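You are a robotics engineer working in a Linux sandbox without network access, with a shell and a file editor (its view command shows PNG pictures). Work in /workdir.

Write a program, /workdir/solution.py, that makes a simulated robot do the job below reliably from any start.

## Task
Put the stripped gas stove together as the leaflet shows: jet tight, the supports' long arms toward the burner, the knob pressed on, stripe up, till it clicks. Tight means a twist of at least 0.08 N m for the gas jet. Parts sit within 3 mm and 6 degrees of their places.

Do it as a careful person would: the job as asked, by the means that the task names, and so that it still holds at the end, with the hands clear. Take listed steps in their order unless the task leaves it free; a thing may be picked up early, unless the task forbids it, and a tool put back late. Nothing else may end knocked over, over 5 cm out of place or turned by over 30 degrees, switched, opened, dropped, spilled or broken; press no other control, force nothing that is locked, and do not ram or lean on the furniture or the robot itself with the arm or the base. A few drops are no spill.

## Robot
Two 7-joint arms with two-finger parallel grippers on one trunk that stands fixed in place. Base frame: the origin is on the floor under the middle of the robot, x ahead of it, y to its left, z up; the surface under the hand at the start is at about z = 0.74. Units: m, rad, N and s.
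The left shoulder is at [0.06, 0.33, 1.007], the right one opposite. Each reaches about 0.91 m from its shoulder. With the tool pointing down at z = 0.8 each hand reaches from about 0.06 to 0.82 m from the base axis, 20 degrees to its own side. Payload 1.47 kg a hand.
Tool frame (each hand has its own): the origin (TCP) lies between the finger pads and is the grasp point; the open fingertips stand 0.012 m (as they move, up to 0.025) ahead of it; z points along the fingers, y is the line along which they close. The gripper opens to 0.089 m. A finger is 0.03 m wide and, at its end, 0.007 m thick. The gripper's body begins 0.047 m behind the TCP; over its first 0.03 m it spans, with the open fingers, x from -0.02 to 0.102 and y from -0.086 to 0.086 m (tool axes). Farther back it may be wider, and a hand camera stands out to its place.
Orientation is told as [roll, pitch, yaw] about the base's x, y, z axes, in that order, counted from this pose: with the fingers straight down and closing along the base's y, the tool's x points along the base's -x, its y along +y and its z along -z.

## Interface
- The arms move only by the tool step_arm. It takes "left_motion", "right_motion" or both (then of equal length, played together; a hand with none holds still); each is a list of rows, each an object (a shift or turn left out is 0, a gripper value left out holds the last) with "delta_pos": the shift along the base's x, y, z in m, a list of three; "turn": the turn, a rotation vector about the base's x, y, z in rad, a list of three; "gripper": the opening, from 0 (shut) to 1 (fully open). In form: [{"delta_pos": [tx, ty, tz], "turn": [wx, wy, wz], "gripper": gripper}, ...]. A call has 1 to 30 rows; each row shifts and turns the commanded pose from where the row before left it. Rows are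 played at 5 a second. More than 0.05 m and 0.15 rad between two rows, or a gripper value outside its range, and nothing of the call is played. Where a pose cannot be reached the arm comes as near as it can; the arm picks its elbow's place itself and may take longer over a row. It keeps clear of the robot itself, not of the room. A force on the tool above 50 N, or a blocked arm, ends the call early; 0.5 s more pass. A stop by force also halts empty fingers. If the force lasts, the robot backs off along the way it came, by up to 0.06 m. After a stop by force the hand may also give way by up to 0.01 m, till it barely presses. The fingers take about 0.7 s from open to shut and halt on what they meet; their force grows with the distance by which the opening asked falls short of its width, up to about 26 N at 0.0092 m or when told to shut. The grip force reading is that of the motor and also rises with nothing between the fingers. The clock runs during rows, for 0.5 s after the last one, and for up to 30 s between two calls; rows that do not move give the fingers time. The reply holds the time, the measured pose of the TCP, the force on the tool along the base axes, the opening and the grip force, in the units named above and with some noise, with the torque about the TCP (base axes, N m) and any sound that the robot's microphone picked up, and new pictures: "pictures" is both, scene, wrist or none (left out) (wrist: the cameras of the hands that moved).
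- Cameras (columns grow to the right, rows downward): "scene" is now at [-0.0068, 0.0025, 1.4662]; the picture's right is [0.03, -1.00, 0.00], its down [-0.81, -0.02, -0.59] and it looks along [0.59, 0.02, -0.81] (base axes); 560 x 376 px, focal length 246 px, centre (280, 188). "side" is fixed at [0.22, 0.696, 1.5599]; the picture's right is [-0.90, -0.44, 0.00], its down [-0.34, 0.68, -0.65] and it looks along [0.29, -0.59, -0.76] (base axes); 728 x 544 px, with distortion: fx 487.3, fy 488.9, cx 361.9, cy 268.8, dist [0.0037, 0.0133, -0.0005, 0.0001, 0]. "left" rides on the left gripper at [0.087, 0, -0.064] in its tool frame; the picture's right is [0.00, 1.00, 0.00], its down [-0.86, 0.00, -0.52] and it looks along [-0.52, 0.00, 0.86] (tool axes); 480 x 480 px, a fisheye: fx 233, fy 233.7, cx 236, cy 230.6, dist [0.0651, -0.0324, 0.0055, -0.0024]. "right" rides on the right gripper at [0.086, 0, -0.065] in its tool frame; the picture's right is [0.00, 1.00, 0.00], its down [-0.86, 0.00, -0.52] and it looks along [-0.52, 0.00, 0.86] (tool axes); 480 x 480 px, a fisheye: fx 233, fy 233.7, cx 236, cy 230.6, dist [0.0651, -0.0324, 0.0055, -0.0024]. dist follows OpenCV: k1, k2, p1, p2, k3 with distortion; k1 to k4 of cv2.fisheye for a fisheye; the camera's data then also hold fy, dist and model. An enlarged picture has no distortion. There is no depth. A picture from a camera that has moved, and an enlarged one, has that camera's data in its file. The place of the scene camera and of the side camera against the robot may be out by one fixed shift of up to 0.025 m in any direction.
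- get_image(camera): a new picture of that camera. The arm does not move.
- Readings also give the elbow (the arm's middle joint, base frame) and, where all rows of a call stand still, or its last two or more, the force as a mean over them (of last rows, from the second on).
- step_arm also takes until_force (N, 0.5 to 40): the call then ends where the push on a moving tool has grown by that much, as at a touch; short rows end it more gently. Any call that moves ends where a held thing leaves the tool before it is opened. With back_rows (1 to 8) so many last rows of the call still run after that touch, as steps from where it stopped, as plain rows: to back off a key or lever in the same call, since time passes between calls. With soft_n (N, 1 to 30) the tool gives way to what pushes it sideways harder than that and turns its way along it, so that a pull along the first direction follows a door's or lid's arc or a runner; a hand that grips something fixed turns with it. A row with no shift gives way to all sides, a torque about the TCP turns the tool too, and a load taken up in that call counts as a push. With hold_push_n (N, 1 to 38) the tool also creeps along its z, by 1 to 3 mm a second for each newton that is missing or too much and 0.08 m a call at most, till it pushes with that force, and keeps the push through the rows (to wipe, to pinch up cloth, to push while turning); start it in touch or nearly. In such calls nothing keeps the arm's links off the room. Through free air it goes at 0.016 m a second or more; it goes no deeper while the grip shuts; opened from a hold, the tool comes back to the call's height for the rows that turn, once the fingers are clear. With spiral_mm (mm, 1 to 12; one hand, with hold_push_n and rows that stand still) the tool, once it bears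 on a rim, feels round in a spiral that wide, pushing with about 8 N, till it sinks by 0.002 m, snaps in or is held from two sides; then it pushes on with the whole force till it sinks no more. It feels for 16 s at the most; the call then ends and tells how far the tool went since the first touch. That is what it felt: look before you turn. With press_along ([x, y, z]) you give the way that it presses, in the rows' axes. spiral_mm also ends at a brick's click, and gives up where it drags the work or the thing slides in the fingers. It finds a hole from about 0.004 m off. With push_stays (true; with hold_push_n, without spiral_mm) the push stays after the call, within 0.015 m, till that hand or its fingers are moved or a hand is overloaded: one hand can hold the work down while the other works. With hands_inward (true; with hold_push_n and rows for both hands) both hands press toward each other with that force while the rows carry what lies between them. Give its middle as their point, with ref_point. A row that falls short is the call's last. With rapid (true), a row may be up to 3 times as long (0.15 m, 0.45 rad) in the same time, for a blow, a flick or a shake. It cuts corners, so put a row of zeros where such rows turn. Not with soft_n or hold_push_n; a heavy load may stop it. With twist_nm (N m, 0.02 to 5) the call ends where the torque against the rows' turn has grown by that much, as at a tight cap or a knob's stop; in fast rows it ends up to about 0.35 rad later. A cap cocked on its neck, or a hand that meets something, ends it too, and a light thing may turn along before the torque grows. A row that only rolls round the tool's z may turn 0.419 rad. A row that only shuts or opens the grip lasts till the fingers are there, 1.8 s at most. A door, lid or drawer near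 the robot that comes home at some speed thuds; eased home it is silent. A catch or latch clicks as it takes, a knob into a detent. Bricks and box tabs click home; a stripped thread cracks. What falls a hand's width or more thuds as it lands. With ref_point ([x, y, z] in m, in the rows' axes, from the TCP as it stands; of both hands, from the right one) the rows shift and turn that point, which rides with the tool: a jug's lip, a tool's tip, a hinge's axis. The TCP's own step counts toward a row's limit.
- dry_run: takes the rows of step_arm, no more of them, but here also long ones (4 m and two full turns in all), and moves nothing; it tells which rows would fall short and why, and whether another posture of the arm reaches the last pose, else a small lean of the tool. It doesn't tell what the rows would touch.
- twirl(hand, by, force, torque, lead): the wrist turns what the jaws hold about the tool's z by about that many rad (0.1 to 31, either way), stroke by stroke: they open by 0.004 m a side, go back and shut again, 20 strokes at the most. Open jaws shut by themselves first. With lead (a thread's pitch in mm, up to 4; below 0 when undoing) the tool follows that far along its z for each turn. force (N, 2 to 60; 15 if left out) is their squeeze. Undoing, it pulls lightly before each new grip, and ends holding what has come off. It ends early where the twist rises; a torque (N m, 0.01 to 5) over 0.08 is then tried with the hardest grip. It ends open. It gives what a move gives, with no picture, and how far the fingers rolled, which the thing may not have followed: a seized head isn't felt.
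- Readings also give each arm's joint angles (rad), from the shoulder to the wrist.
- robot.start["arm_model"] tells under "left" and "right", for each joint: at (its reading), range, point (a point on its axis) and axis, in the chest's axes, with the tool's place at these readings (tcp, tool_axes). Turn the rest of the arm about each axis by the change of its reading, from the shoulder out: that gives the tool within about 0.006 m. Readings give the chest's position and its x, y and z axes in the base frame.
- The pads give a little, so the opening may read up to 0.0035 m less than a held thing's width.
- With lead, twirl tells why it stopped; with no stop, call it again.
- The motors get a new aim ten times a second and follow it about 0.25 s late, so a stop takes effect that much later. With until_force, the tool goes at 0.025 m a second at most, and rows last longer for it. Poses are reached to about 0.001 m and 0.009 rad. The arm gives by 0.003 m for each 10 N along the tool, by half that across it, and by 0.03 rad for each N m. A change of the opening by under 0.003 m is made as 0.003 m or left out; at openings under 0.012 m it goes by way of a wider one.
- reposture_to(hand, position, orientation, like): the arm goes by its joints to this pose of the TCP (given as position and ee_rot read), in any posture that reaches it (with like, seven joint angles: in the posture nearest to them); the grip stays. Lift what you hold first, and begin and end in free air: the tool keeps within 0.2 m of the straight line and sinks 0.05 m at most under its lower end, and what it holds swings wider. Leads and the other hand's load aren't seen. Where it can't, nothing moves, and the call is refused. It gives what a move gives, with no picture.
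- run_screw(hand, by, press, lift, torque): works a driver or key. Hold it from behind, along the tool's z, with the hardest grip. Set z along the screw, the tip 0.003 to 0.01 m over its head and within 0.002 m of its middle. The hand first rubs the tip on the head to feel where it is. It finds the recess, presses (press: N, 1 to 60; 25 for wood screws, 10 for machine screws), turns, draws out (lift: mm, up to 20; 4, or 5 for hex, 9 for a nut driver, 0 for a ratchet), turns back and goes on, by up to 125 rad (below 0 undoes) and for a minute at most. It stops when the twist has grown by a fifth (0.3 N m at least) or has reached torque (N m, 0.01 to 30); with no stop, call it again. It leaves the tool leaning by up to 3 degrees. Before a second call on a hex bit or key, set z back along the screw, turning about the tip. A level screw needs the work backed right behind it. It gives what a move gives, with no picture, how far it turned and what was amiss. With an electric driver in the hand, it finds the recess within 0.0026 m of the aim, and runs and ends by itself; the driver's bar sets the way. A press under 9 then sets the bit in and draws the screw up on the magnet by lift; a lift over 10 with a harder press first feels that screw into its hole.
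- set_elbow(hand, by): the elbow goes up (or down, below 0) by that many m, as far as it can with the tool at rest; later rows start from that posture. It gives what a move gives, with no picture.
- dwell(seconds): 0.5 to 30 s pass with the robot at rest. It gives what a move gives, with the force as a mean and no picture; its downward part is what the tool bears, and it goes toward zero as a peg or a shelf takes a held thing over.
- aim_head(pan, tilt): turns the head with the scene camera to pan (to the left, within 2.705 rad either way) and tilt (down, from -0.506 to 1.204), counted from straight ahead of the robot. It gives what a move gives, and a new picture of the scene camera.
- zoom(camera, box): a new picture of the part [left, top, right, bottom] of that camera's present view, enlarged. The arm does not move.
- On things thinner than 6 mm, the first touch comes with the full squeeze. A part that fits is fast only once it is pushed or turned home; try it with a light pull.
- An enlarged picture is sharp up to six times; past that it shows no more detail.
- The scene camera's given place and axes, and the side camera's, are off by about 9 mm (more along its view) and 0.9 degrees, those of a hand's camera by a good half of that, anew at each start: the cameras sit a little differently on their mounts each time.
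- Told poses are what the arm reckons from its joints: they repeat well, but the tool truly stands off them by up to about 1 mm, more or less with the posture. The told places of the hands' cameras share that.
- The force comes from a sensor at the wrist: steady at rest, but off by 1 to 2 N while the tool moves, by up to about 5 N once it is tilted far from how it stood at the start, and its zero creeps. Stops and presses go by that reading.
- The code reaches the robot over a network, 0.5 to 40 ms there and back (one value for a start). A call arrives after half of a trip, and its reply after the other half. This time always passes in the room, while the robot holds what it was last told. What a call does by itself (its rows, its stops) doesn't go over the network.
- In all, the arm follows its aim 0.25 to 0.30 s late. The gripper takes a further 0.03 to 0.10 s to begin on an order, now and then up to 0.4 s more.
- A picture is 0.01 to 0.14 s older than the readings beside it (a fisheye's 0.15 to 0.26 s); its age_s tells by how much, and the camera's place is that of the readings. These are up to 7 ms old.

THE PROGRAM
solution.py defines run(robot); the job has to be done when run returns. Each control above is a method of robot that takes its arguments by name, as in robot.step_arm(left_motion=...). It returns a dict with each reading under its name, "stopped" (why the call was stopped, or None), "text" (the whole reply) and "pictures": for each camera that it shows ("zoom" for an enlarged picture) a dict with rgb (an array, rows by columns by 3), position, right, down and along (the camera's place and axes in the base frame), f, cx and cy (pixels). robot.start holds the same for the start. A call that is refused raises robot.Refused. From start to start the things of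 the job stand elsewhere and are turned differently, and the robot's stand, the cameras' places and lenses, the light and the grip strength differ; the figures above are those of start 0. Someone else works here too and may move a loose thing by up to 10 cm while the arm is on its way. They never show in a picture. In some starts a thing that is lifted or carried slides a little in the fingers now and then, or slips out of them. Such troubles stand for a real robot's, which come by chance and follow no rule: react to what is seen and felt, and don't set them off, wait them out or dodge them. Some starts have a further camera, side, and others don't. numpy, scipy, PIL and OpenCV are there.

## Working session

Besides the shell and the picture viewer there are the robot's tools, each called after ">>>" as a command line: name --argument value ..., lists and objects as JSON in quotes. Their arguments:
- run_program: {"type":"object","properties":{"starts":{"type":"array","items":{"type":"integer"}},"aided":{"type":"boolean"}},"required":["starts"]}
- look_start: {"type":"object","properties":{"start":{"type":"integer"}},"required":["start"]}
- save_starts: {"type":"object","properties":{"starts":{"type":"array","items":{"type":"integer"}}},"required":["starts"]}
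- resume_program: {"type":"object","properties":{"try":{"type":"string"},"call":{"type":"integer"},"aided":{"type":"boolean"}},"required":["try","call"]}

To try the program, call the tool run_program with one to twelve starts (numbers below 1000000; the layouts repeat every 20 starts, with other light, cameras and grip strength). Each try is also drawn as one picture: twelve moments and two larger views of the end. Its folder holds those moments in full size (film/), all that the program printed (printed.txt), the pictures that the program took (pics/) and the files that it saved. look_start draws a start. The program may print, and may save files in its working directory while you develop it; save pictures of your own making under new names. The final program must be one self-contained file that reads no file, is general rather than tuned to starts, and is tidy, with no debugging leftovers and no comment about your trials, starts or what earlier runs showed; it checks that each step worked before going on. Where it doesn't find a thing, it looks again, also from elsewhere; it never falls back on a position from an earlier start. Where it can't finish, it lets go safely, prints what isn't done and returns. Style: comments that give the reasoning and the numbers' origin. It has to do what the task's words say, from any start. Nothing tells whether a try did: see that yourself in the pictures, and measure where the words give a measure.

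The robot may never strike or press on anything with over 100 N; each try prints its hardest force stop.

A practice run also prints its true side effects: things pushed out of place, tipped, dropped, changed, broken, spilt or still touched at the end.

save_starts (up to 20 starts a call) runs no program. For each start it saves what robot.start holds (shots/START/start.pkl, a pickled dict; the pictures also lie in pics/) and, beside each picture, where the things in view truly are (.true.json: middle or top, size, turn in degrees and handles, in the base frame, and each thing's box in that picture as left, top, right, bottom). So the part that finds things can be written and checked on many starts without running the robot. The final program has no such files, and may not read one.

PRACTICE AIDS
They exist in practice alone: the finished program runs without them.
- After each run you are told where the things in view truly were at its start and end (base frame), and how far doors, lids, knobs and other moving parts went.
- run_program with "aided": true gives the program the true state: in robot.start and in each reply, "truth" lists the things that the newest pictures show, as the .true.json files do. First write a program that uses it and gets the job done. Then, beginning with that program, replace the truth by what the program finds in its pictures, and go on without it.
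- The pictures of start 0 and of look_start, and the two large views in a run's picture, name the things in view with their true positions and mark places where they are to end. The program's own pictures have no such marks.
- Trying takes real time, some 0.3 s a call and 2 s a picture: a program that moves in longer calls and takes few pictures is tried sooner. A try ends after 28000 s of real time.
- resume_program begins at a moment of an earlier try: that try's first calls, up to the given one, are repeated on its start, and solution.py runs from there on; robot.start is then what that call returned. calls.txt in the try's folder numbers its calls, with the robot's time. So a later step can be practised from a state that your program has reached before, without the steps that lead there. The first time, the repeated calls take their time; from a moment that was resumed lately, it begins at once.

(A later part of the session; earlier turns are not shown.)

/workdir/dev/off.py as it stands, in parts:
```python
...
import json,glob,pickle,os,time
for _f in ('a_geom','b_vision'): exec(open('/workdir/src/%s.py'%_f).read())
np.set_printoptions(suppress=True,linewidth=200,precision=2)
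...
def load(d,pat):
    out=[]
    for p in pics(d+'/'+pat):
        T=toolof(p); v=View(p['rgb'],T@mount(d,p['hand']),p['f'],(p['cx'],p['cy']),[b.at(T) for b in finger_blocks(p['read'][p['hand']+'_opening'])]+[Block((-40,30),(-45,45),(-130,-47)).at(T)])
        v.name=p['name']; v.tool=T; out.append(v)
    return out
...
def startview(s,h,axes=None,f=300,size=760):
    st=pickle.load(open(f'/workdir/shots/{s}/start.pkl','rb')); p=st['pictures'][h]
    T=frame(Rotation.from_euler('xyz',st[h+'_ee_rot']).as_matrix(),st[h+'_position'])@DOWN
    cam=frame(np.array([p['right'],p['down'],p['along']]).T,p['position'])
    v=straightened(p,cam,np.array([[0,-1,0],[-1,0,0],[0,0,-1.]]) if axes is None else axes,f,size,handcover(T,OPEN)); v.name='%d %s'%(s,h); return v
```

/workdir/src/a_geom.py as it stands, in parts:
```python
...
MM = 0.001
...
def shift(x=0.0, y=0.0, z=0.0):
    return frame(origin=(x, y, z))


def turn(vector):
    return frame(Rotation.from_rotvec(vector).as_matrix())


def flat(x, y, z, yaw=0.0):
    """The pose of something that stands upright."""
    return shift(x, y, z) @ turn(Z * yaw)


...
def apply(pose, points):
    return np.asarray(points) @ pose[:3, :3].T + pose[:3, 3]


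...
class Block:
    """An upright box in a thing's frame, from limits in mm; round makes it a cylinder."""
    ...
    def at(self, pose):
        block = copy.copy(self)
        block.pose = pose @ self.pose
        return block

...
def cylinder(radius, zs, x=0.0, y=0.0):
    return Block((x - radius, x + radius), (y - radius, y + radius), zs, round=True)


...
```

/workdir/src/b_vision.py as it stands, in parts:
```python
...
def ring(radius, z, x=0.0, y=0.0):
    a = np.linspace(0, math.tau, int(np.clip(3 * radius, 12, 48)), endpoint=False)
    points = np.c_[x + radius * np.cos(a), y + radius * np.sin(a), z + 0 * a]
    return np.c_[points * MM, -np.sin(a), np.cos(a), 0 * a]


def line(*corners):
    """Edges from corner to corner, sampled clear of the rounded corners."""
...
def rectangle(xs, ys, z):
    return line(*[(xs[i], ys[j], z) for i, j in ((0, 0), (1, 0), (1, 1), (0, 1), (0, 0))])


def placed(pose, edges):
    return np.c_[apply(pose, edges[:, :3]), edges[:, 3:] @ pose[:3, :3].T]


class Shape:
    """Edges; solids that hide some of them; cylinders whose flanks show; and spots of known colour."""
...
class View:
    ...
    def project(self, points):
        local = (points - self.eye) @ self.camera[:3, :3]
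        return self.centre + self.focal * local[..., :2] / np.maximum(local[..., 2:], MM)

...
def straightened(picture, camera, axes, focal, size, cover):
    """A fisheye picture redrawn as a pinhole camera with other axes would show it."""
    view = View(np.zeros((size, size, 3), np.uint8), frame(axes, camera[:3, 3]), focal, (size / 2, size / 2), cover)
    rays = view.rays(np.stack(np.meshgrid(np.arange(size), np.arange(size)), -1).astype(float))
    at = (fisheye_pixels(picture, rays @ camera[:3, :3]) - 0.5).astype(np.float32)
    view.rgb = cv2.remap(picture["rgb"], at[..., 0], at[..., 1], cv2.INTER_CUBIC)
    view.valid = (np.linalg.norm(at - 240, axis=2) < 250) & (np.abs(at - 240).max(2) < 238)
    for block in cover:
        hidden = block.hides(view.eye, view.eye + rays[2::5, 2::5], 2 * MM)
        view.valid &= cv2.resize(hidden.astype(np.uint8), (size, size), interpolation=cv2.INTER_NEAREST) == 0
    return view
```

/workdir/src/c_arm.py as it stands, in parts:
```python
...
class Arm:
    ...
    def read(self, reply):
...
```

View /workdir/view/m.png

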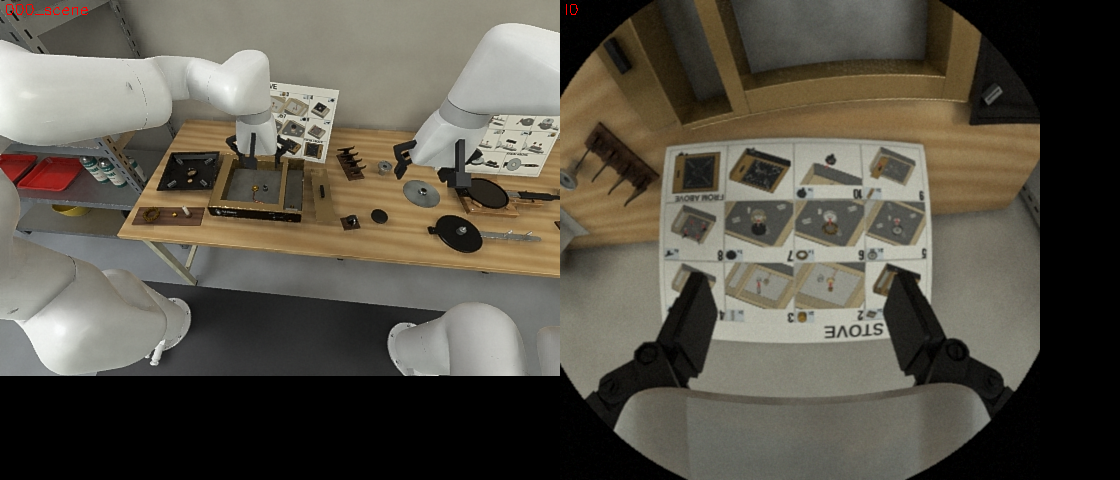

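```bash
cd /workdir; export OMP_NUM_THREADS=1; cat > src/b2_parts.py <<'E'


# ---------------------------------------------------------------------------
# The things. Sizes are in mm, measured in close pictures from several sides. Each
# frame has z up from the thing's foot; the stove's lies under the stud, with x toward
# the canister bay and the front panel toward -y.
# ---------------------------------------------------------------------------

TABLE = 0.74
TRAY = 8 * MM  # the thickness of the wooden board, rack and rest that small parts stand on
FACE_FRONT = turn(X * math.pi / 2)  # lays a shape's z axis along -y


def circle(radius, z, count):
    return [(radius * math.cos(a), radius * math.sin(a), z) for a in (np.arange(count) + 0.5) * math.tau / count]


def mirrored(*points):
    return sorted({(i * x, j * y, z) for x, y, z in points for i in (-1, 1) for j in (-1, 1)})


class Kind:
    """A sort of thing: its looks, its bulk, the heights at which it may stand, and how
    many ways round it looks alike (0: it is round)."""

    def __init__(self, shape, blocks, heights=(0.0,), ways=1):
        self.shape, self.blocks, self.heights, self.ways = shape, blocks, heights, ways

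    @cached_property
    def balls(self):
        return np.vstack([block.balls(max(6 * MM, block.half.max() / 5)) for block in self.blocks])


STEM = shift(146.8 * MM, 0, 41.3 * MM) @ FACE_FRONT
STOVE_WALLS = [Block((-147, -103), (-131, 131), (0, 78)), Block((103, 121), (-131, 131), (0, 78)),
               Block((-147, 121), (103, 131), (0, 78)), Block((-147, 121), (-131, -103), (0, 78)),
               Block((185.4, 188.4), (-131, 131), (0, 78)),
               Block((121, 188), (123, 131), (0, 78)), Block((121, 188), (-131, -123), (0, 78))]
BURNER_SEAT = [line(*[(14 * math.sin(a), 14 * math.cos(a), 30.1) for a in np.arange(7) * math.pi / 3]),
               ring(6.5, 40.0, x=41), ring(10.25, 41.1, x=41)]
BAY_RIM = [rectangle((121, 185.4), (-123, 123), 77.8), line((188.3, -130, 77.8), (188.3, 130, 77.8))]
STOVE = Kind(
    Shape([rectangle((-103, 103), (-103, 103), 77.8)] + BAY_RIM + BURNER_SEAT, STOVE_WALLS,
          spots={"brass": circle(6, 30, 4), "grey": circle(32, 18, 6) + circle(58, 18, 8),
                 "gold": [(x, y, 78) for x in (-120, -60, 0, 60, 112) for y in (-116, 116)]
                 + [(x, y, 78) for x in (-120, 112) for y in (-60, 0, 60)]}),
    STOVE_WALLS + [Block((-147, 188), (-131, 131), (0, 24)), cylinder(10.3, (0, 41.5), x=41),
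                   Block((96, 117), (-146, -130), (54, 66))])  # the last is the lock lever

JET = Kind(
    Shape([ring(4, 18), ring(8, 13.9), ring(7.8, 0)], [cylinder(5.5, (0, 16))], [cylinder(8, (0, 13.9))],
          spots={"brass": circle(3, 17, 5), "bench": circle(17, 9, 8)}),
    [cylinder(8, (0, 18))], (TRAY, 0), ways=0)

IGNITER = Kind(
    Shape([ring(3.5, 58), ring(6, 55)], [], [cylinder(6, (20, 55)), cylinder(1, (58, 65))],
          spots={"white": [(0, 0, z) for z in (26, 33, 40, 47, 54)], "brown": circle(11, 8, 6)}),
    [cylinder(6, (0, 65))], (TRAY,), ways=0)

SLOTS = [turn(Z * (k + 0.5) * math.pi / 2) @ shift(90.8 * MM, 0, 2 * MM) for k in range(4)]
SLOT_EDGES = np.vstack([rectangle((-16.7, 16.7), (-6.6, 6.6), 13.3),
                        line((-13, -3.7, 13.3), (13, -3.7, 13.3)), line((-13, 3.7, 13.3), (13, 3.7, 13.3))])
PAN_WALLS = [Block((-110, 110), (98.5, 110), (22, 27)).at(turn(Z * k * math.pi / 2)) for k in range(4)]
PAN = Kind(
    Shape([rectangle((-110, 110), (-110, 110), 27), ring(25.6, 15.6), ring(8.4, 1, x=41)]
          + [placed(slot, SLOT_EDGES) for slot in SLOTS], PAN_WALLS + [cylinder(25.6, (0, 15.6))],
          spots={"black": circle(60, 2, 8) + mirrored((103, 0, 27), (0, 103, 27), (103, 103, 27), (103, 50, 27), (50, 103, 27)),
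                 "bench": [(41 + x, y, 0) for x, y, _ in circle(3, 0, 4)] + mirrored((122, 60, 27), (60, 122, 27))}),
    PAN_WALLS + [Block((-95, 95), (-95, 95), (0, 2)), cylinder(25.6, (0, 15.6))]
    + [Block((-17, 17), (-7, 7), (0, 13.5)).at(slot) for slot in SLOTS])

CUP = Kind(
    Shape([ring(27.5, 50.9), ring(25, 50.9), ring(8.6, 44.4), ring(28, 39.7), ring(14, 0)],
          [cylinder(27.8, (39.7, 44.4))], [cylinder(14, (0, 39.7)), cylinder(28, (39.7, 44.4))],
          spots={"grey": circle(15, 47, 6) + circle(23, 50, 8), "black": [(0, 0, 44)], "bench": circle(38, 46, 10)}),
    [cylinder(28, (39, 51)), cylinder(14, (0, 39))], ways=0)

CROWN = Kind(
    Shape([ring(28.9, 16), ring(19.5, 16), ring(29, 10.8), ring(29, 6.2)], [cylinder(29, (6, 16))],
          spots={"brass": circle(24, 15, 14), "bench": circle(7, 8, 4) + circle(38, 10, 8)}),
    [cylinder(29, (6, 16)), cylinder(23, (0, 6))], (TRAY, 0), ways=0)

CAP = Kind(
    Shape([ring(29.5, 13.8), ring(29.5, 5.8)], [cylinder(29.5, (5.8, 13.8))],
          spots={"black": circle(10, 16, 4) + circle(24, 14, 10), "bench": circle(38, 10, 14)}),
    [cylinder(29.5, (6, 17)), cylinder(17.5, (0, 6))], ways=0)

# A support's frame is under the middle of its tang, with the long arm toward -x.
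SUPPORT_PROFILE = ((-12.8, 15), (-12.8, 34.1), (-45.9, 43.2), (-45.9, 48.6), (25.3, 48.6), (28.2, 54.6),
                   (31.8, 54.6), (31.8, 41), (12.8, 34.1), (12.8, 15))
SUPPORT = Kind(
    Shape([line(*[(x, y, z) for x, z in SUPPORT_PROFILE]) for y in (-1.9, 1.9)]
          + [line((x, -1.9, z), (x, 1.9, z)) for x, z in SUPPORT_PROFILE[2:8]],
          [Block((-45.9, 31.8), (-1.9, 1.9), (43.2, 48.6)), Block((-12.8, 12.8), (-1.9, 1.9), (0, 45)),
           Block((-29, 24), (-1.9, 1.9), (38.6, 45)), Block((28.2, 31.8), (-1.9, 1.9), (41, 54.6))]),
    [Block((-46, 32), (-2, 2), (38, 49)), Block((-13, 13), (-2, 2), (0, 40)), Block((26, 32), (-2, 2), (48, 55))],
    (TRAY,))
RACK_SLOTS = [shift(0, y * MM, TRAY) for y in (-60, -20, 20, 60)]
RACK = Kind(
    Shape([rectangle((-35, 35), (-78, 78), 7)],
          spots={"brown": circle(5, 12, 3) + mirrored((27, 0, 8), (27, 40, 8), (27, 72, 8), (0, 40, 8), (0, 73, 8)),
                 "wood": mirrored((46, 0, 4), (46, 40, 4), (46, 75, 4), (0, 90, 4), (25, 90, 4))}),
    [Block((-35, 35), (-78, 78), (0, 8)), Block((-22, 22), (-70, 70), (0, 22))], ways=2)

COVER = Kind(
    Shape([rectangle((-34.9, 34.9), (-130.1, 130.1), 9.9), rectangle((-6.85, 6.85), (-27.8, 27.8), 23.4),
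           rectangle((-6.7, 6.7), (-27.4, 27.4), 9.9)], [Block((-6.5, 6.5), (-27.3, 27.3), (9, 23.4))],
          spots={"black": [(0, y, 22) for y in (0, -10, 10, -22, 22)],
                 "gold": mirrored((22, 0, 10), (22, 25, 10), (0, 45, 10), (22, 70, 10), (22, 115, 10))}),
    [Block((-35, 35), (-130, 130), (0, 10)), Block((-7, 7), (-28, 28), (10, 25))], ways=2)

# The knob's frame is on its axis, in its back face; the bar with the stripe is toward -y.
KNOB = Kind(
    Shape([placed(FACE_FRONT, np.vstack(
        [ring(19.9, 0), ring(19.9, 16), ring(18, 18), rectangle((-1.4, 1.4), (2.8, 16.4), 29.3),
         line((-1.4, 18.9, 19.9), (1.4, 18.9, 19.9), (1.4, 18.9, 26.6), (-1.4, 18.9, 26.6), (-1.4, 18.9, 19.9))]
        + [line((x, 16.4, 19), (x, 16.4, 27)) for x in (-4.6, 4.6)]))],
          [Block((-4.5, 4.5), (-28.5, -17), (-17, 17))], [cylinder(19.9, (0, 16)).at(FACE_FRONT)],
          spots={"black": [(x, -8, z) for x, z in ((0, 15), (-10, 10), (10, 10), (0, 5))] + [(0, -24, 5)],
                 "brown": [(x, y, -20) for x in (-26, 26) for y in (-28, -9, 10)],
                 "wood": [(x, y - 9, -24) for x, y, _ in mirrored((42, 0, 0), (42, 25, 0), (20, 38, 0))]}),
    [Block((-20, 20), (-18, 0), (-20, 20)), Block((-5, 5), (-29.3, -18), (-18, 18))], (TRAY + 20 * MM,))

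# A leaflet is a 420 x 323 mm card that leans back at 55 degrees; its frame is on its lower edge.
LEAN = turn(X * math.radians(55))
LEAFLET = Kind(
    Shape([placed(LEAN, rectangle((-210, 210), (0, 323), 0))],
          spots={"white": apply(LEAN, [(x, 7, 0) for x in (0, -50, 50, -100, 100, -150, 150, -195, 195)]
                                + [(x, y, 0) for x in (-205, 205) for y in (50, 110, 170, 230, 300)]),
                 "bench": [(x, -12, 0) for x in (-200, -120, -40, 40, 120, 200)]
                 + [(x, y, 0) for x in (-228, 228) for y in (0, 15)]}),
    [Block((-210, 210), (0, 323), (-10, 0)).at(LEAN), Block((-210, 210), (100, 193), (0, 140))])
E
sed -i "s/('a_geom','b_vision')/('a_geom','b_vision','b2_parts')/" dev/off.py
sed -i 's/axis=2) < 250)/axis=2) < 262)/' src/b_vision.py
cat >> dev/off.py <<'E'
NAMES={'stripped gas stove':STOVE,'gas jet':JET,'spark igniter':IGNITER,'drip pan':PAN,'burner cup':CUP,'burner crown':CROWN,'burner cap':CAP,'pan support':SUPPORT,'support rack':RACK,'canister bay cover':COVER,'gas knob':KNOB,'leaflet':LEAFLET}
def truepose(t):
    p=flat(*t['centre'][:2],t['foot_top_z'][0],math.radians(t['yaw'])); n=t['name']
    if n=='stripped gas stove': p=p@shift(-0.021,0.0058)
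    if n=='pan support': p=p@shift(0.007)
    if n=='gas knob': p=p@shift(0,0.0135); p[2,3]=t['centre'][2]
    if n=='leaflet': p=p@shift(0,-0.0965)
    return p
def alltruth(s):
    T={}
    for f in sorted(glob.glob(f'/workdir/shots/{s%20}/pics/*.true.json')):
        d=json.load(open(f)); d=d if isinstance(d,list) else d['things']
        for t in d:
            if t['name'] in NAMES: T[t['name'],tuple(t['centre'])]=t
    return [(t['name'],truepose(t)) for t in T.values()]
E
cat > dev/t6.py <<'E'
exec(open('/workdir/dev/off.py').read())
S={}
for s in range(20):
    for h in ('left','right'):
        v=startview(s,h,f=260); c=v.rgb.astype(np.float32)
        r,g,b=np.moveaxis(c,2,0); m=v.valid&(b<0.75*r)&(b>0.35*r)&(g>0.68*r)&(g<0.98*r)&(r>60)
        sel=c[m]; sel=sel[sel[:,0]>np.percentile(sel[:,0],30)]; w=np.median(sel,0)
        if h=='left': print(s,w,end='; ')
        l=np.log((cv2.GaussianBlur(c,(0,0),1)+6)/(w+6)); F=np.stack([l.mean(2),l[...,2]-l[...,0],l[...,1]-l[...,0]],2)
        for n,p in alltruth(s):
            if np.hypot(*(p[:2,3]-v.eye[:2]))>0.33: continue
            for col,P in NAMES[n].shape.spots.items():
                u=np.rint(v.project(apply(p,P))).astype(int); u=u[((u>=0)&(u<760)).all(1)]; u=u[v.valid[u[:,1],u[:,0]]]
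                S.setdefault((col,n),[]).append(F[u[:,1],u[:,0]])
print()
for k in sorted(S):
    a=np.vstack(S[k])
    if len(a): print('%-6s %-20s %4d'%(*k,len(a)),*[np.percentile(a[:,i],[10,50,90]) for i in range(3)])
E
python dev/t6.py
```

```text
0 [137. 115.  77.]; 1 [177. 133.  84.]; 2 [192. 161. 110.]; 3 [163. 130.  90.]; 4 [145. 122.  83.]; 5 [152. 119.  73.]; 6 [143. 119.  78.]; 7 [170. 131.  84.]; 8 [168. 134.  88.]; 9 [143. 116.  77.]; 10 [169. 138.  92.]; 11 [166. 131.  82.]; 12 [153. 120.  83.]; 13 [171. 141.  96.]; 14 [177. 141.  92.]; 15 [140. 116.  78.]; 16 [145. 116.  75.]; 17 [142. 117.  79.]; 18 [156. 123.  75.]; 19 [141. 111.  70.]; 
bench  burner cap            336 [-0.44 -0.14  0.03] [-0.06  0.02  0.11] [-0.03  0.    0.03]
bench  burner crown           12 [-0.7  -0.45 -0.01] [-0.31  0.15  0.23] [-0.05 -0.02  0.03]
bench  burner cup            120 [-0.38 -0.15  0.05] [-0.08  0.01  0.09] [-0.03  0.    0.03]
bench  drip pan               12 [-0.67 -0.18  0.06] [-0.06  0.    0.07] [-0.03 -0.    0.03]
bench  gas jet                72 [-0.75 -0.46  0.03] [-0.04  0.09  0.36] [-0.1  -0.06  0.11]
black  burner cap            336 [-1.47 -1.23 -0.67] [0.08 0.35 0.43] [0.01 0.12 0.15]
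black  burner cup             12 [-1.54 -1.23 -0.71] [0.09 0.36 0.47] [-0.02  0.12  0.19]
black  canister bay cover    140 [-1.65 -1.45 -1.21] [-0.03  0.36  0.47] [0.01 0.12 0.18]
black  drip pan               24 [-1.96 -1.35 -1.24] [0.2  0.37 0.4 ] [0.05 0.1  0.14]
black  gas knob              180 [-1.39 -1.16 -0.46] [0.1  0.45 0.54] [0.03 0.17 0.2 ]
brass  burner crown           14 [-0.9  -0.19  0.16] [-0.97 -0.54 -0.26] [-0.16 -0.03  0.08]
brass  gas jet                45 [-0.72 -0.51  0.33] [-0.63 -0.35  0.33] [-0.11 -0.04  0.14]
brass  stripped gas stove     80 [-0.8  -0.69 -0.45] [-0.94 -0.77 -0.26] [-0.09 -0.07 -0.02]
brown  gas knob              216 [-1.2  -0.88 -0.28] [-0.06  0.04  0.26] [-0.11 -0.05  0.07]
brown  spark igniter         102 [-1.18 -0.64 -0.16] [-0.26  0.06  0.33] [-0.19 -0.07  0.1 ]
brown  support rack          221 [-2.23 -1.18 -0.81] [-0.14 -0.03  0.17] [-0.15 -0.1   0.01]
gold   canister bay cover    438 [-0.57 -0.42 -0.33] [-0.15 -0.09 -0.05] [-0.03 -0.01  0.01]
gold   stripped gas stove    307 [-0.42 -0.31 -0.21] [-0.17 -0.12 -0.08] [-0.03 -0.02 -0.  ]
grey   burner cup            168 [-0.36 -0.21 -0.01] [0.34 0.49 0.52] [0.12 0.19 0.2 ]
grey   stripped gas stove    280 [-0.52 -0.36 -0.2 ] [0.41 0.46 0.49] [0.15 0.18 0.19]
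white  spark igniter          85 [-0.6  -0.07  0.33] [0.13 0.32 0.42] [-0.03  0.1   0.15]
wood   gas knob              360 [-0.28 -0.1   0.03] [-0.05  0.02  0.07] [-0.03 -0.    0.02]
wood   support rack          208 [-1.27 -0.23 -0.06] [-0.1  -0.01  0.05] [-0.06 -0.02  0.01]
```

```bash
cd /workdir; ls; ls src dev; wc -l src/* dev/*; cat src/a_geom.py
```

```text
dev
pics
runs
shots
solution.py
src
start0
truth_all.txt
view
dev:
cal0.pkl
e1.py
e2.py
e3.py
e4.py
e5.py
e6.py
m1.py
m2.py
m3.py
m4.py
m5.py
m6.py
m7.py
m8.py
meas.py
mont.py
off.py
q5.pkl
q6.pkl
q7.pkl
t1.py
t2.py
t3.py
t4.py
t5.py
t6.py
t_ik.py
x2.py
xlib.py

src:
a_geom.py
b2_parts.py
b_vision.py
c_arm.py
  261 src/a_geom.py
  132 src/b2_parts.py
  241 src/b_vision.py
   75 src/c_arm.py
    6 dev/cal0.pkl
   20 dev/e1.py
   14 dev/e2.py
   36 dev/e3.py
   35 dev/e4.py
   22 dev/e5.py
   38 dev/e6.py
   45 dev/m1.py
   22 dev/m2.py
   11 dev/m3.py
   26 dev/m4.py
   39 dev/m5.py
   23 dev/m6.py
   22 dev/m7.py
   31 dev/m8.py
  103 dev/meas.py
   15 dev/mont.py
  111 dev/off.py
   55 dev/q5.pkl
    1 dev/q6.pkl
    4 dev/q7.pkl
   10 dev/t1.py
   14 dev/t2.py
   49 dev/t3.py
   27 dev/t4.py
    6 dev/t5.py
   18 dev/t6.py
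   12 dev/t_ik.py
   50 dev/x2.py
  102 dev/xlib.py
 1676 total
import copy
import math
from functools import cached_property

import cv2
import numpy as np
from scipy.spatial.transform import Rotation

MM = 0.001
X, Y, Z = np.eye(3)


# ---------------------------------------------------------------------------
# Frames: a pose is a 4 x 4 matrix, in metres.
# ---------------------------------------------------------------------------

def frame(rotation=None, origin=(0, 0, 0)):
    pose = np.eye(4)
    if rotation is not None:
        pose[:3, :3] = rotation
    pose[:3, 3] = origin
    return pose


def shift(x=0.0, y=0.0, z=0.0):
    return frame(origin=(x, y, z))


def turn(vector):
    return frame(Rotation.from_rotvec(vector).as_matrix())


def flat(x, y, z, yaw=0.0):
    """The pose of something that stands upright."""
    return shift(x, y, z) @ turn(Z * yaw)


def inverse(pose):
    return frame(pose[:3, :3].T, -pose[:3, :3].T @ pose[:3, 3])


def apply(pose, points):
    return np.asarray(points) @ pose[:3, :3].T + pose[:3, 3]


def moved(pose, by):
    """The pose shifted along the base's axes."""
    return frame(origin=by) @ pose


def unit(vectors):
    return vectors / np.maximum(np.linalg.norm(vectors, axis=-1, keepdims=True), 1e-12)


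def wrap(angle):
    return (angle + math.pi) % math.tau - math.pi


def yaw_of(pose):
    return math.atan2(pose[1, 0], pose[0, 0])


def turn_between(a, b):
    """The rotation vector, in base axes, that takes pose a to pose b."""
    return Rotation.from_matrix(b[:3, :3] @ a[:3, :3].T).as_rotvec()


def gap(a, b):
    """Distance and angle between two poses."""
    return np.linalg.norm(a[:3, 3] - b[:3, 3]), np.linalg.norm(turn_between(a, b))


def angle_between(a, b):
    return math.acos(np.clip(unit(a) @ unit(b), -1, 1))


def between(a, b, steps, spin=0):
    """Poses along the straight line from a to b; spin adds whole turns about the vertical."""
    swing = b[:3, :3] @ a[:3, :3].T
    yaw = math.atan2(swing[1, 0] - swing[0, 1], swing[0, 0] + swing[1, 1])
    rest = turn_between(a, turn(-Z * yaw) @ b)
    poses = []
    for s in steps:
        pose = turn(Z * (yaw + spin * math.tau) * s) @ turn(rest * s) @ a
        pose[:3, 3] = a[:3, 3] * (1 - s) + b[:3, 3] * s
        poses.append(pose)
    return poses


DOWN = frame(np.diag([-1.0, 1.0, -1.0]))  # the tool at roll = pitch = yaw = 0


# ---------------------------------------------------------------------------
# Kinematics, from the arm model that the robot gives at the start.
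# ---------------------------------------------------------------------------

class Chain:
    def __init__(self, start, side):
        model = start["arm_model"][side]
        chest = frame(np.transpose(start["chest axes"]), start["chest position"])
        self.rest = np.array(model["at"])
        self.low, self.high = np.transpose(model["range"])
        self.axes = unit(np.array(model["axis"]) @ chest[:3, :3].T)
        self.points = apply(chest, model["point"])
        self.tool = chest @ frame(np.transpose(model["tool_axes"]), model["tcp"])
        self.shoulder = self.points[0]

    def forward(self, q):
        """Tool poses, joint axes and joint points for n postures."""
        link = np.tile(np.eye(4), (len(q), 1, 1))
        axes, points = [], []
        for axis, point, angle in zip(self.axes, self.points, (q - self.rest).T):
            axes.append(link[:, :3, :3] @ axis)
            points.append(link[:, :3, :3] @ point + link[:, :3, 3])
            step = np.tile(np.eye(4), (len(q), 1, 1))
            step[:, :3, :3] = Rotation.from_rotvec(angle[:, None] * axis).as_matrix()
            step[:, :3, 3] = point - step[:, :3, :3] @ point
            link = link @ step
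        return link @ self.tool, np.stack(axes, 1), np.stack(points, 1)

    def solve(self, poses):
        """Elbow-up postures for these tool poses, and whether each is in comfortable reach."""
        poses = np.asarray(poses)
        aim = poses[:, :3, 3] - 0.2 * poses[:, :3, 2] - self.shoulder
        q = np.tile([0, 0.3, 0, 1.8, 0, 1.5, 0], (len(poses), 1)).astype(float)
        q[:, 0] = np.arctan2(aim[:, 1], aim[:, 0]) * self.axes[0, 2]
        for step in range(30):
            tool, axes, points = self.forward(q)
            spin = Rotation.from_matrix(poses[:, :3, :3] @ tool[:, :3, :3].transpose(0, 2, 1))
            if step == 0:
                # Start the last joint on the side of its 350 degree range that the pose needs.
                quat = spin.as_quat()
                q[:, 6] = wrap(2 * np.arctan2((quat[:, :3] * axes[:, 6]).sum(1), quat[:, 3]))
                continue
            error = np.hstack([poses[:, :3, 3] - tool[:, :3, 3], 0.3 * spin.as_rotvec()])
            jacobian = np.concatenate([np.cross(axes, tool[:, None, :3, 3] - points), 0.3 * axes], 2)
            # The spare freedom keeps the elbow up (joint 3 at zero), and swings it
            # aside only where the last joint would come near its stop.
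            over = q[:, 6] - np.clip(q[:, 6], -2.68, 2.68)
            weight = np.full(q.shape, 0.02)
            weight[:, 2], weight[:, 6] = 0.05, 0.02 + 1.0 * (over != 0)
            wish = np.zeros_like(q)
            wish[:, 2], wish[:, 6] = -0.03 * q[:, 2], -over
            normal = jacobian @ jacobian.transpose(0, 2, 1) + 0.01 * weight[:, None] * np.eye(7)
            pull = (jacobian @ error[..., None])[..., 0] + 0.01 * wish * (step < 24)
            change = np.linalg.solve(normal, pull[..., None])[..., 0]
            q += change / np.maximum(1, np.abs(change).max(1, keepdims=True) / 0.4)
        margin = [0.25, 0.25, 0.25, 0.08, 0.25, 0.25, 0.25]
        inside = ((q > self.low + margin) & (q < self.high - margin)).all(1)
        return q, inside & (np.linalg.norm(error, axis=1) < MM) & (q[:, 3] > 0.7)


# ---------------------------------------------------------------------------
# Room for the hand: things are blocks, the hand and forearm a cloud of balls.
# ---------------------------------------------------------------------------

class Block:
    """An upright box in a thing's frame, from limits in mm; round makes it a cylinder."""

    def __init__(self, xs, ys, zs, round=False, pose=None):
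        limits = np.array([xs, ys, zs]) * MM
        self.pose = (np.eye(4) if pose is None else pose) @ frame(origin=limits.mean(1))
        self.half = np.abs(limits[:, 1] - limits[:, 0]) / 2
        self.corner = self.half[:2].min() if round else 0.0

    def at(self, pose):
        block = copy.copy(self)
        block.pose = pose @ self.pose
        return block

    def distance(self, points):
        out = np.abs((points - self.pose[:3, 3]) @ self.pose[:3, :3]) - self.half
        x, y = out[..., 0] + self.corner, out[..., 1] + self.corner
        side = np.hypot(np.maximum(x, 0), np.maximum(y, 0)) + np.minimum(np.maximum(x, y), 0) - self.corner
        top = out[..., 2]
        return np.hypot(np.maximum(side, 0), np.maximum(top, 0)) + np.minimum(np.maximum(side, top), 0)

    def balls(self, pitch):
        """Points on its faces, as balls of no radius."""
        ticks = [np.linspace(-1, 1, 1 + math.ceil(2 * h / pitch)) for h in self.half]
        grid = np.stack(np.meshgrid(*ticks), -1).reshape(-1, 3)
        grid = grid[np.abs(grid).max(1) == 1]
        if self.corner:
            grid[:, :2] /= np.maximum(1, np.hypot(grid[:, 0], grid[:, 1]))[:, None]
        return np.c_[apply(self.pose, grid * self.half), np.zeros(len(grid))]

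    def hides(self, eye, points, margin):
        """Whether the lines of sight from the eye to the points pass through it, grown by the margin."""
        start = (eye - self.pose[:3, 3]) @ self.pose[:3, :3]
        way = (points - eye) @ self.pose[:3, :3] + 1e-9
        near, far = (-self.half - margin - start) / way, (self.half + margin - start) / way
        enter, leave = np.minimum(near, far).max(-1), np.maximum(near, far).min(-1)
        if self.corner:
            a, b = (way[..., :2] ** 2).sum(-1), way[..., :2] @ start[:2]
            root = np.sqrt(np.maximum(b * b - a * (start[:2] @ start[:2] - (self.corner + margin) ** 2), 0))
            enter, leave = np.maximum(enter, (-b - root) / a), np.minimum(leave, (-b + root) / a)
        return (enter < leave) & (enter < 1) & (leave > 0)

    def flanks(self, eye):
        """The two straight edges of a cylinder's outline, as seen from the eye."""
        x, y, _ = apply(inverse(self.pose), eye)
        spread = math.acos(min(1, self.corner / math.hypot(x, y)))
        heights = np.linspace(-0.75, 0.75, int(np.clip(self.half[2] / MM, 3, 16))) * self.half[2]
        points = [(self.corner * math.cos(a), self.corner * math.sin(a), z)
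                  for a in math.atan2(y, x) + np.array([-spread, spread]) for z in heights]
        return np.c_[apply(self.pose, points), np.tile(self.pose[:3, 2], (len(points), 1))]


def cylinder(radius, zs, x=0.0, y=0.0):
    return Block((x - radius, x + radius), (y - radius, y + radius), zs, round=True)


OPEN = 88.8 * MM


def tip_lead(opening):
    """How far the fingertips stand ahead of the TCP: they swing on 55 mm links, which
    gives the stated 12 mm when open and 25 mm at the most."""
    return math.sqrt((55 * MM) ** 2 - (opening / 2 - 8.9 * MM) ** 2) - 30 * MM


def finger_blocks(opening):
    """Plates, their ribs and the knuckles, in the tool's frame."""
    h, tip = opening / 2 / MM, tip_lead(opening) / MM
    blocks = []
    for s in (-1, 1):
        blocks += [Block((-15.5, 15.5), (s * h, s * (h + 7.7)), (tip - 44, tip)),
                   Block((-8, 8), (s * h, s * (h + 14)), (tip - 44, tip - 16)),
                   Block((-19, 19), (s * (h + 1), s * (h + 24)), (tip - 62, tip - 42)),
                   Block((-20, 20), (s * (h / 2), s * (h + 42)), (-80, tip - 60))]
    return blocks


BODY = [Block((-20, 102), (-45, 45), (-77, -47)), Block((-45, 102), (-55, 55), (-125, -70))]


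def hand_balls(opening):
    """The gripper with its camera and wrist, in the tool's frame."""
    fingers = [block.balls(5 * MM if i % 4 < 2 else 12 * MM) for i, block in enumerate(finger_blocks(opening))]
    wrist = [(0, 0, z, 0.055) for z in np.arange(-0.13, -0.3, -0.03)]
    return np.vstack(fingers + [block.balls(25 * MM) for block in BODY] + [wrist])


def clearance(balls, blocks):
    """The least distance between the blocks and each of n clouds of balls (x, y, z, radius)."""
    least = np.full(len(balls), 0.1)
    low, high = balls[..., :3].min(1) - 0.1, balls[..., :3].max(1) + 0.1
    for block in blocks:
        reach = np.abs(block.pose[:3, :3]) @ block.half
        near = ((block.pose[:3, 3] + reach > low) & (block.pose[:3, 3] - reach < high)).all(1)
        if near.any():
            distance = block.distance(balls[near, :, :3]) - balls[near, :, 3]
            least[near] = np.minimum(least[near], distance.min(1))
    return least


def carried(poses, balls):
    """The cloud of balls at each of n poses."""
    poses = np.asarray(poses)
    points = balls[:, :3] @ poses[:, :3, :3].transpose(0, 2, 1) + poses[:, None, :3, 3]
    return np.concatenate([points, np.broadcast_to(balls[:, 3:], (*points.shape[:2], 1))], 2)
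```

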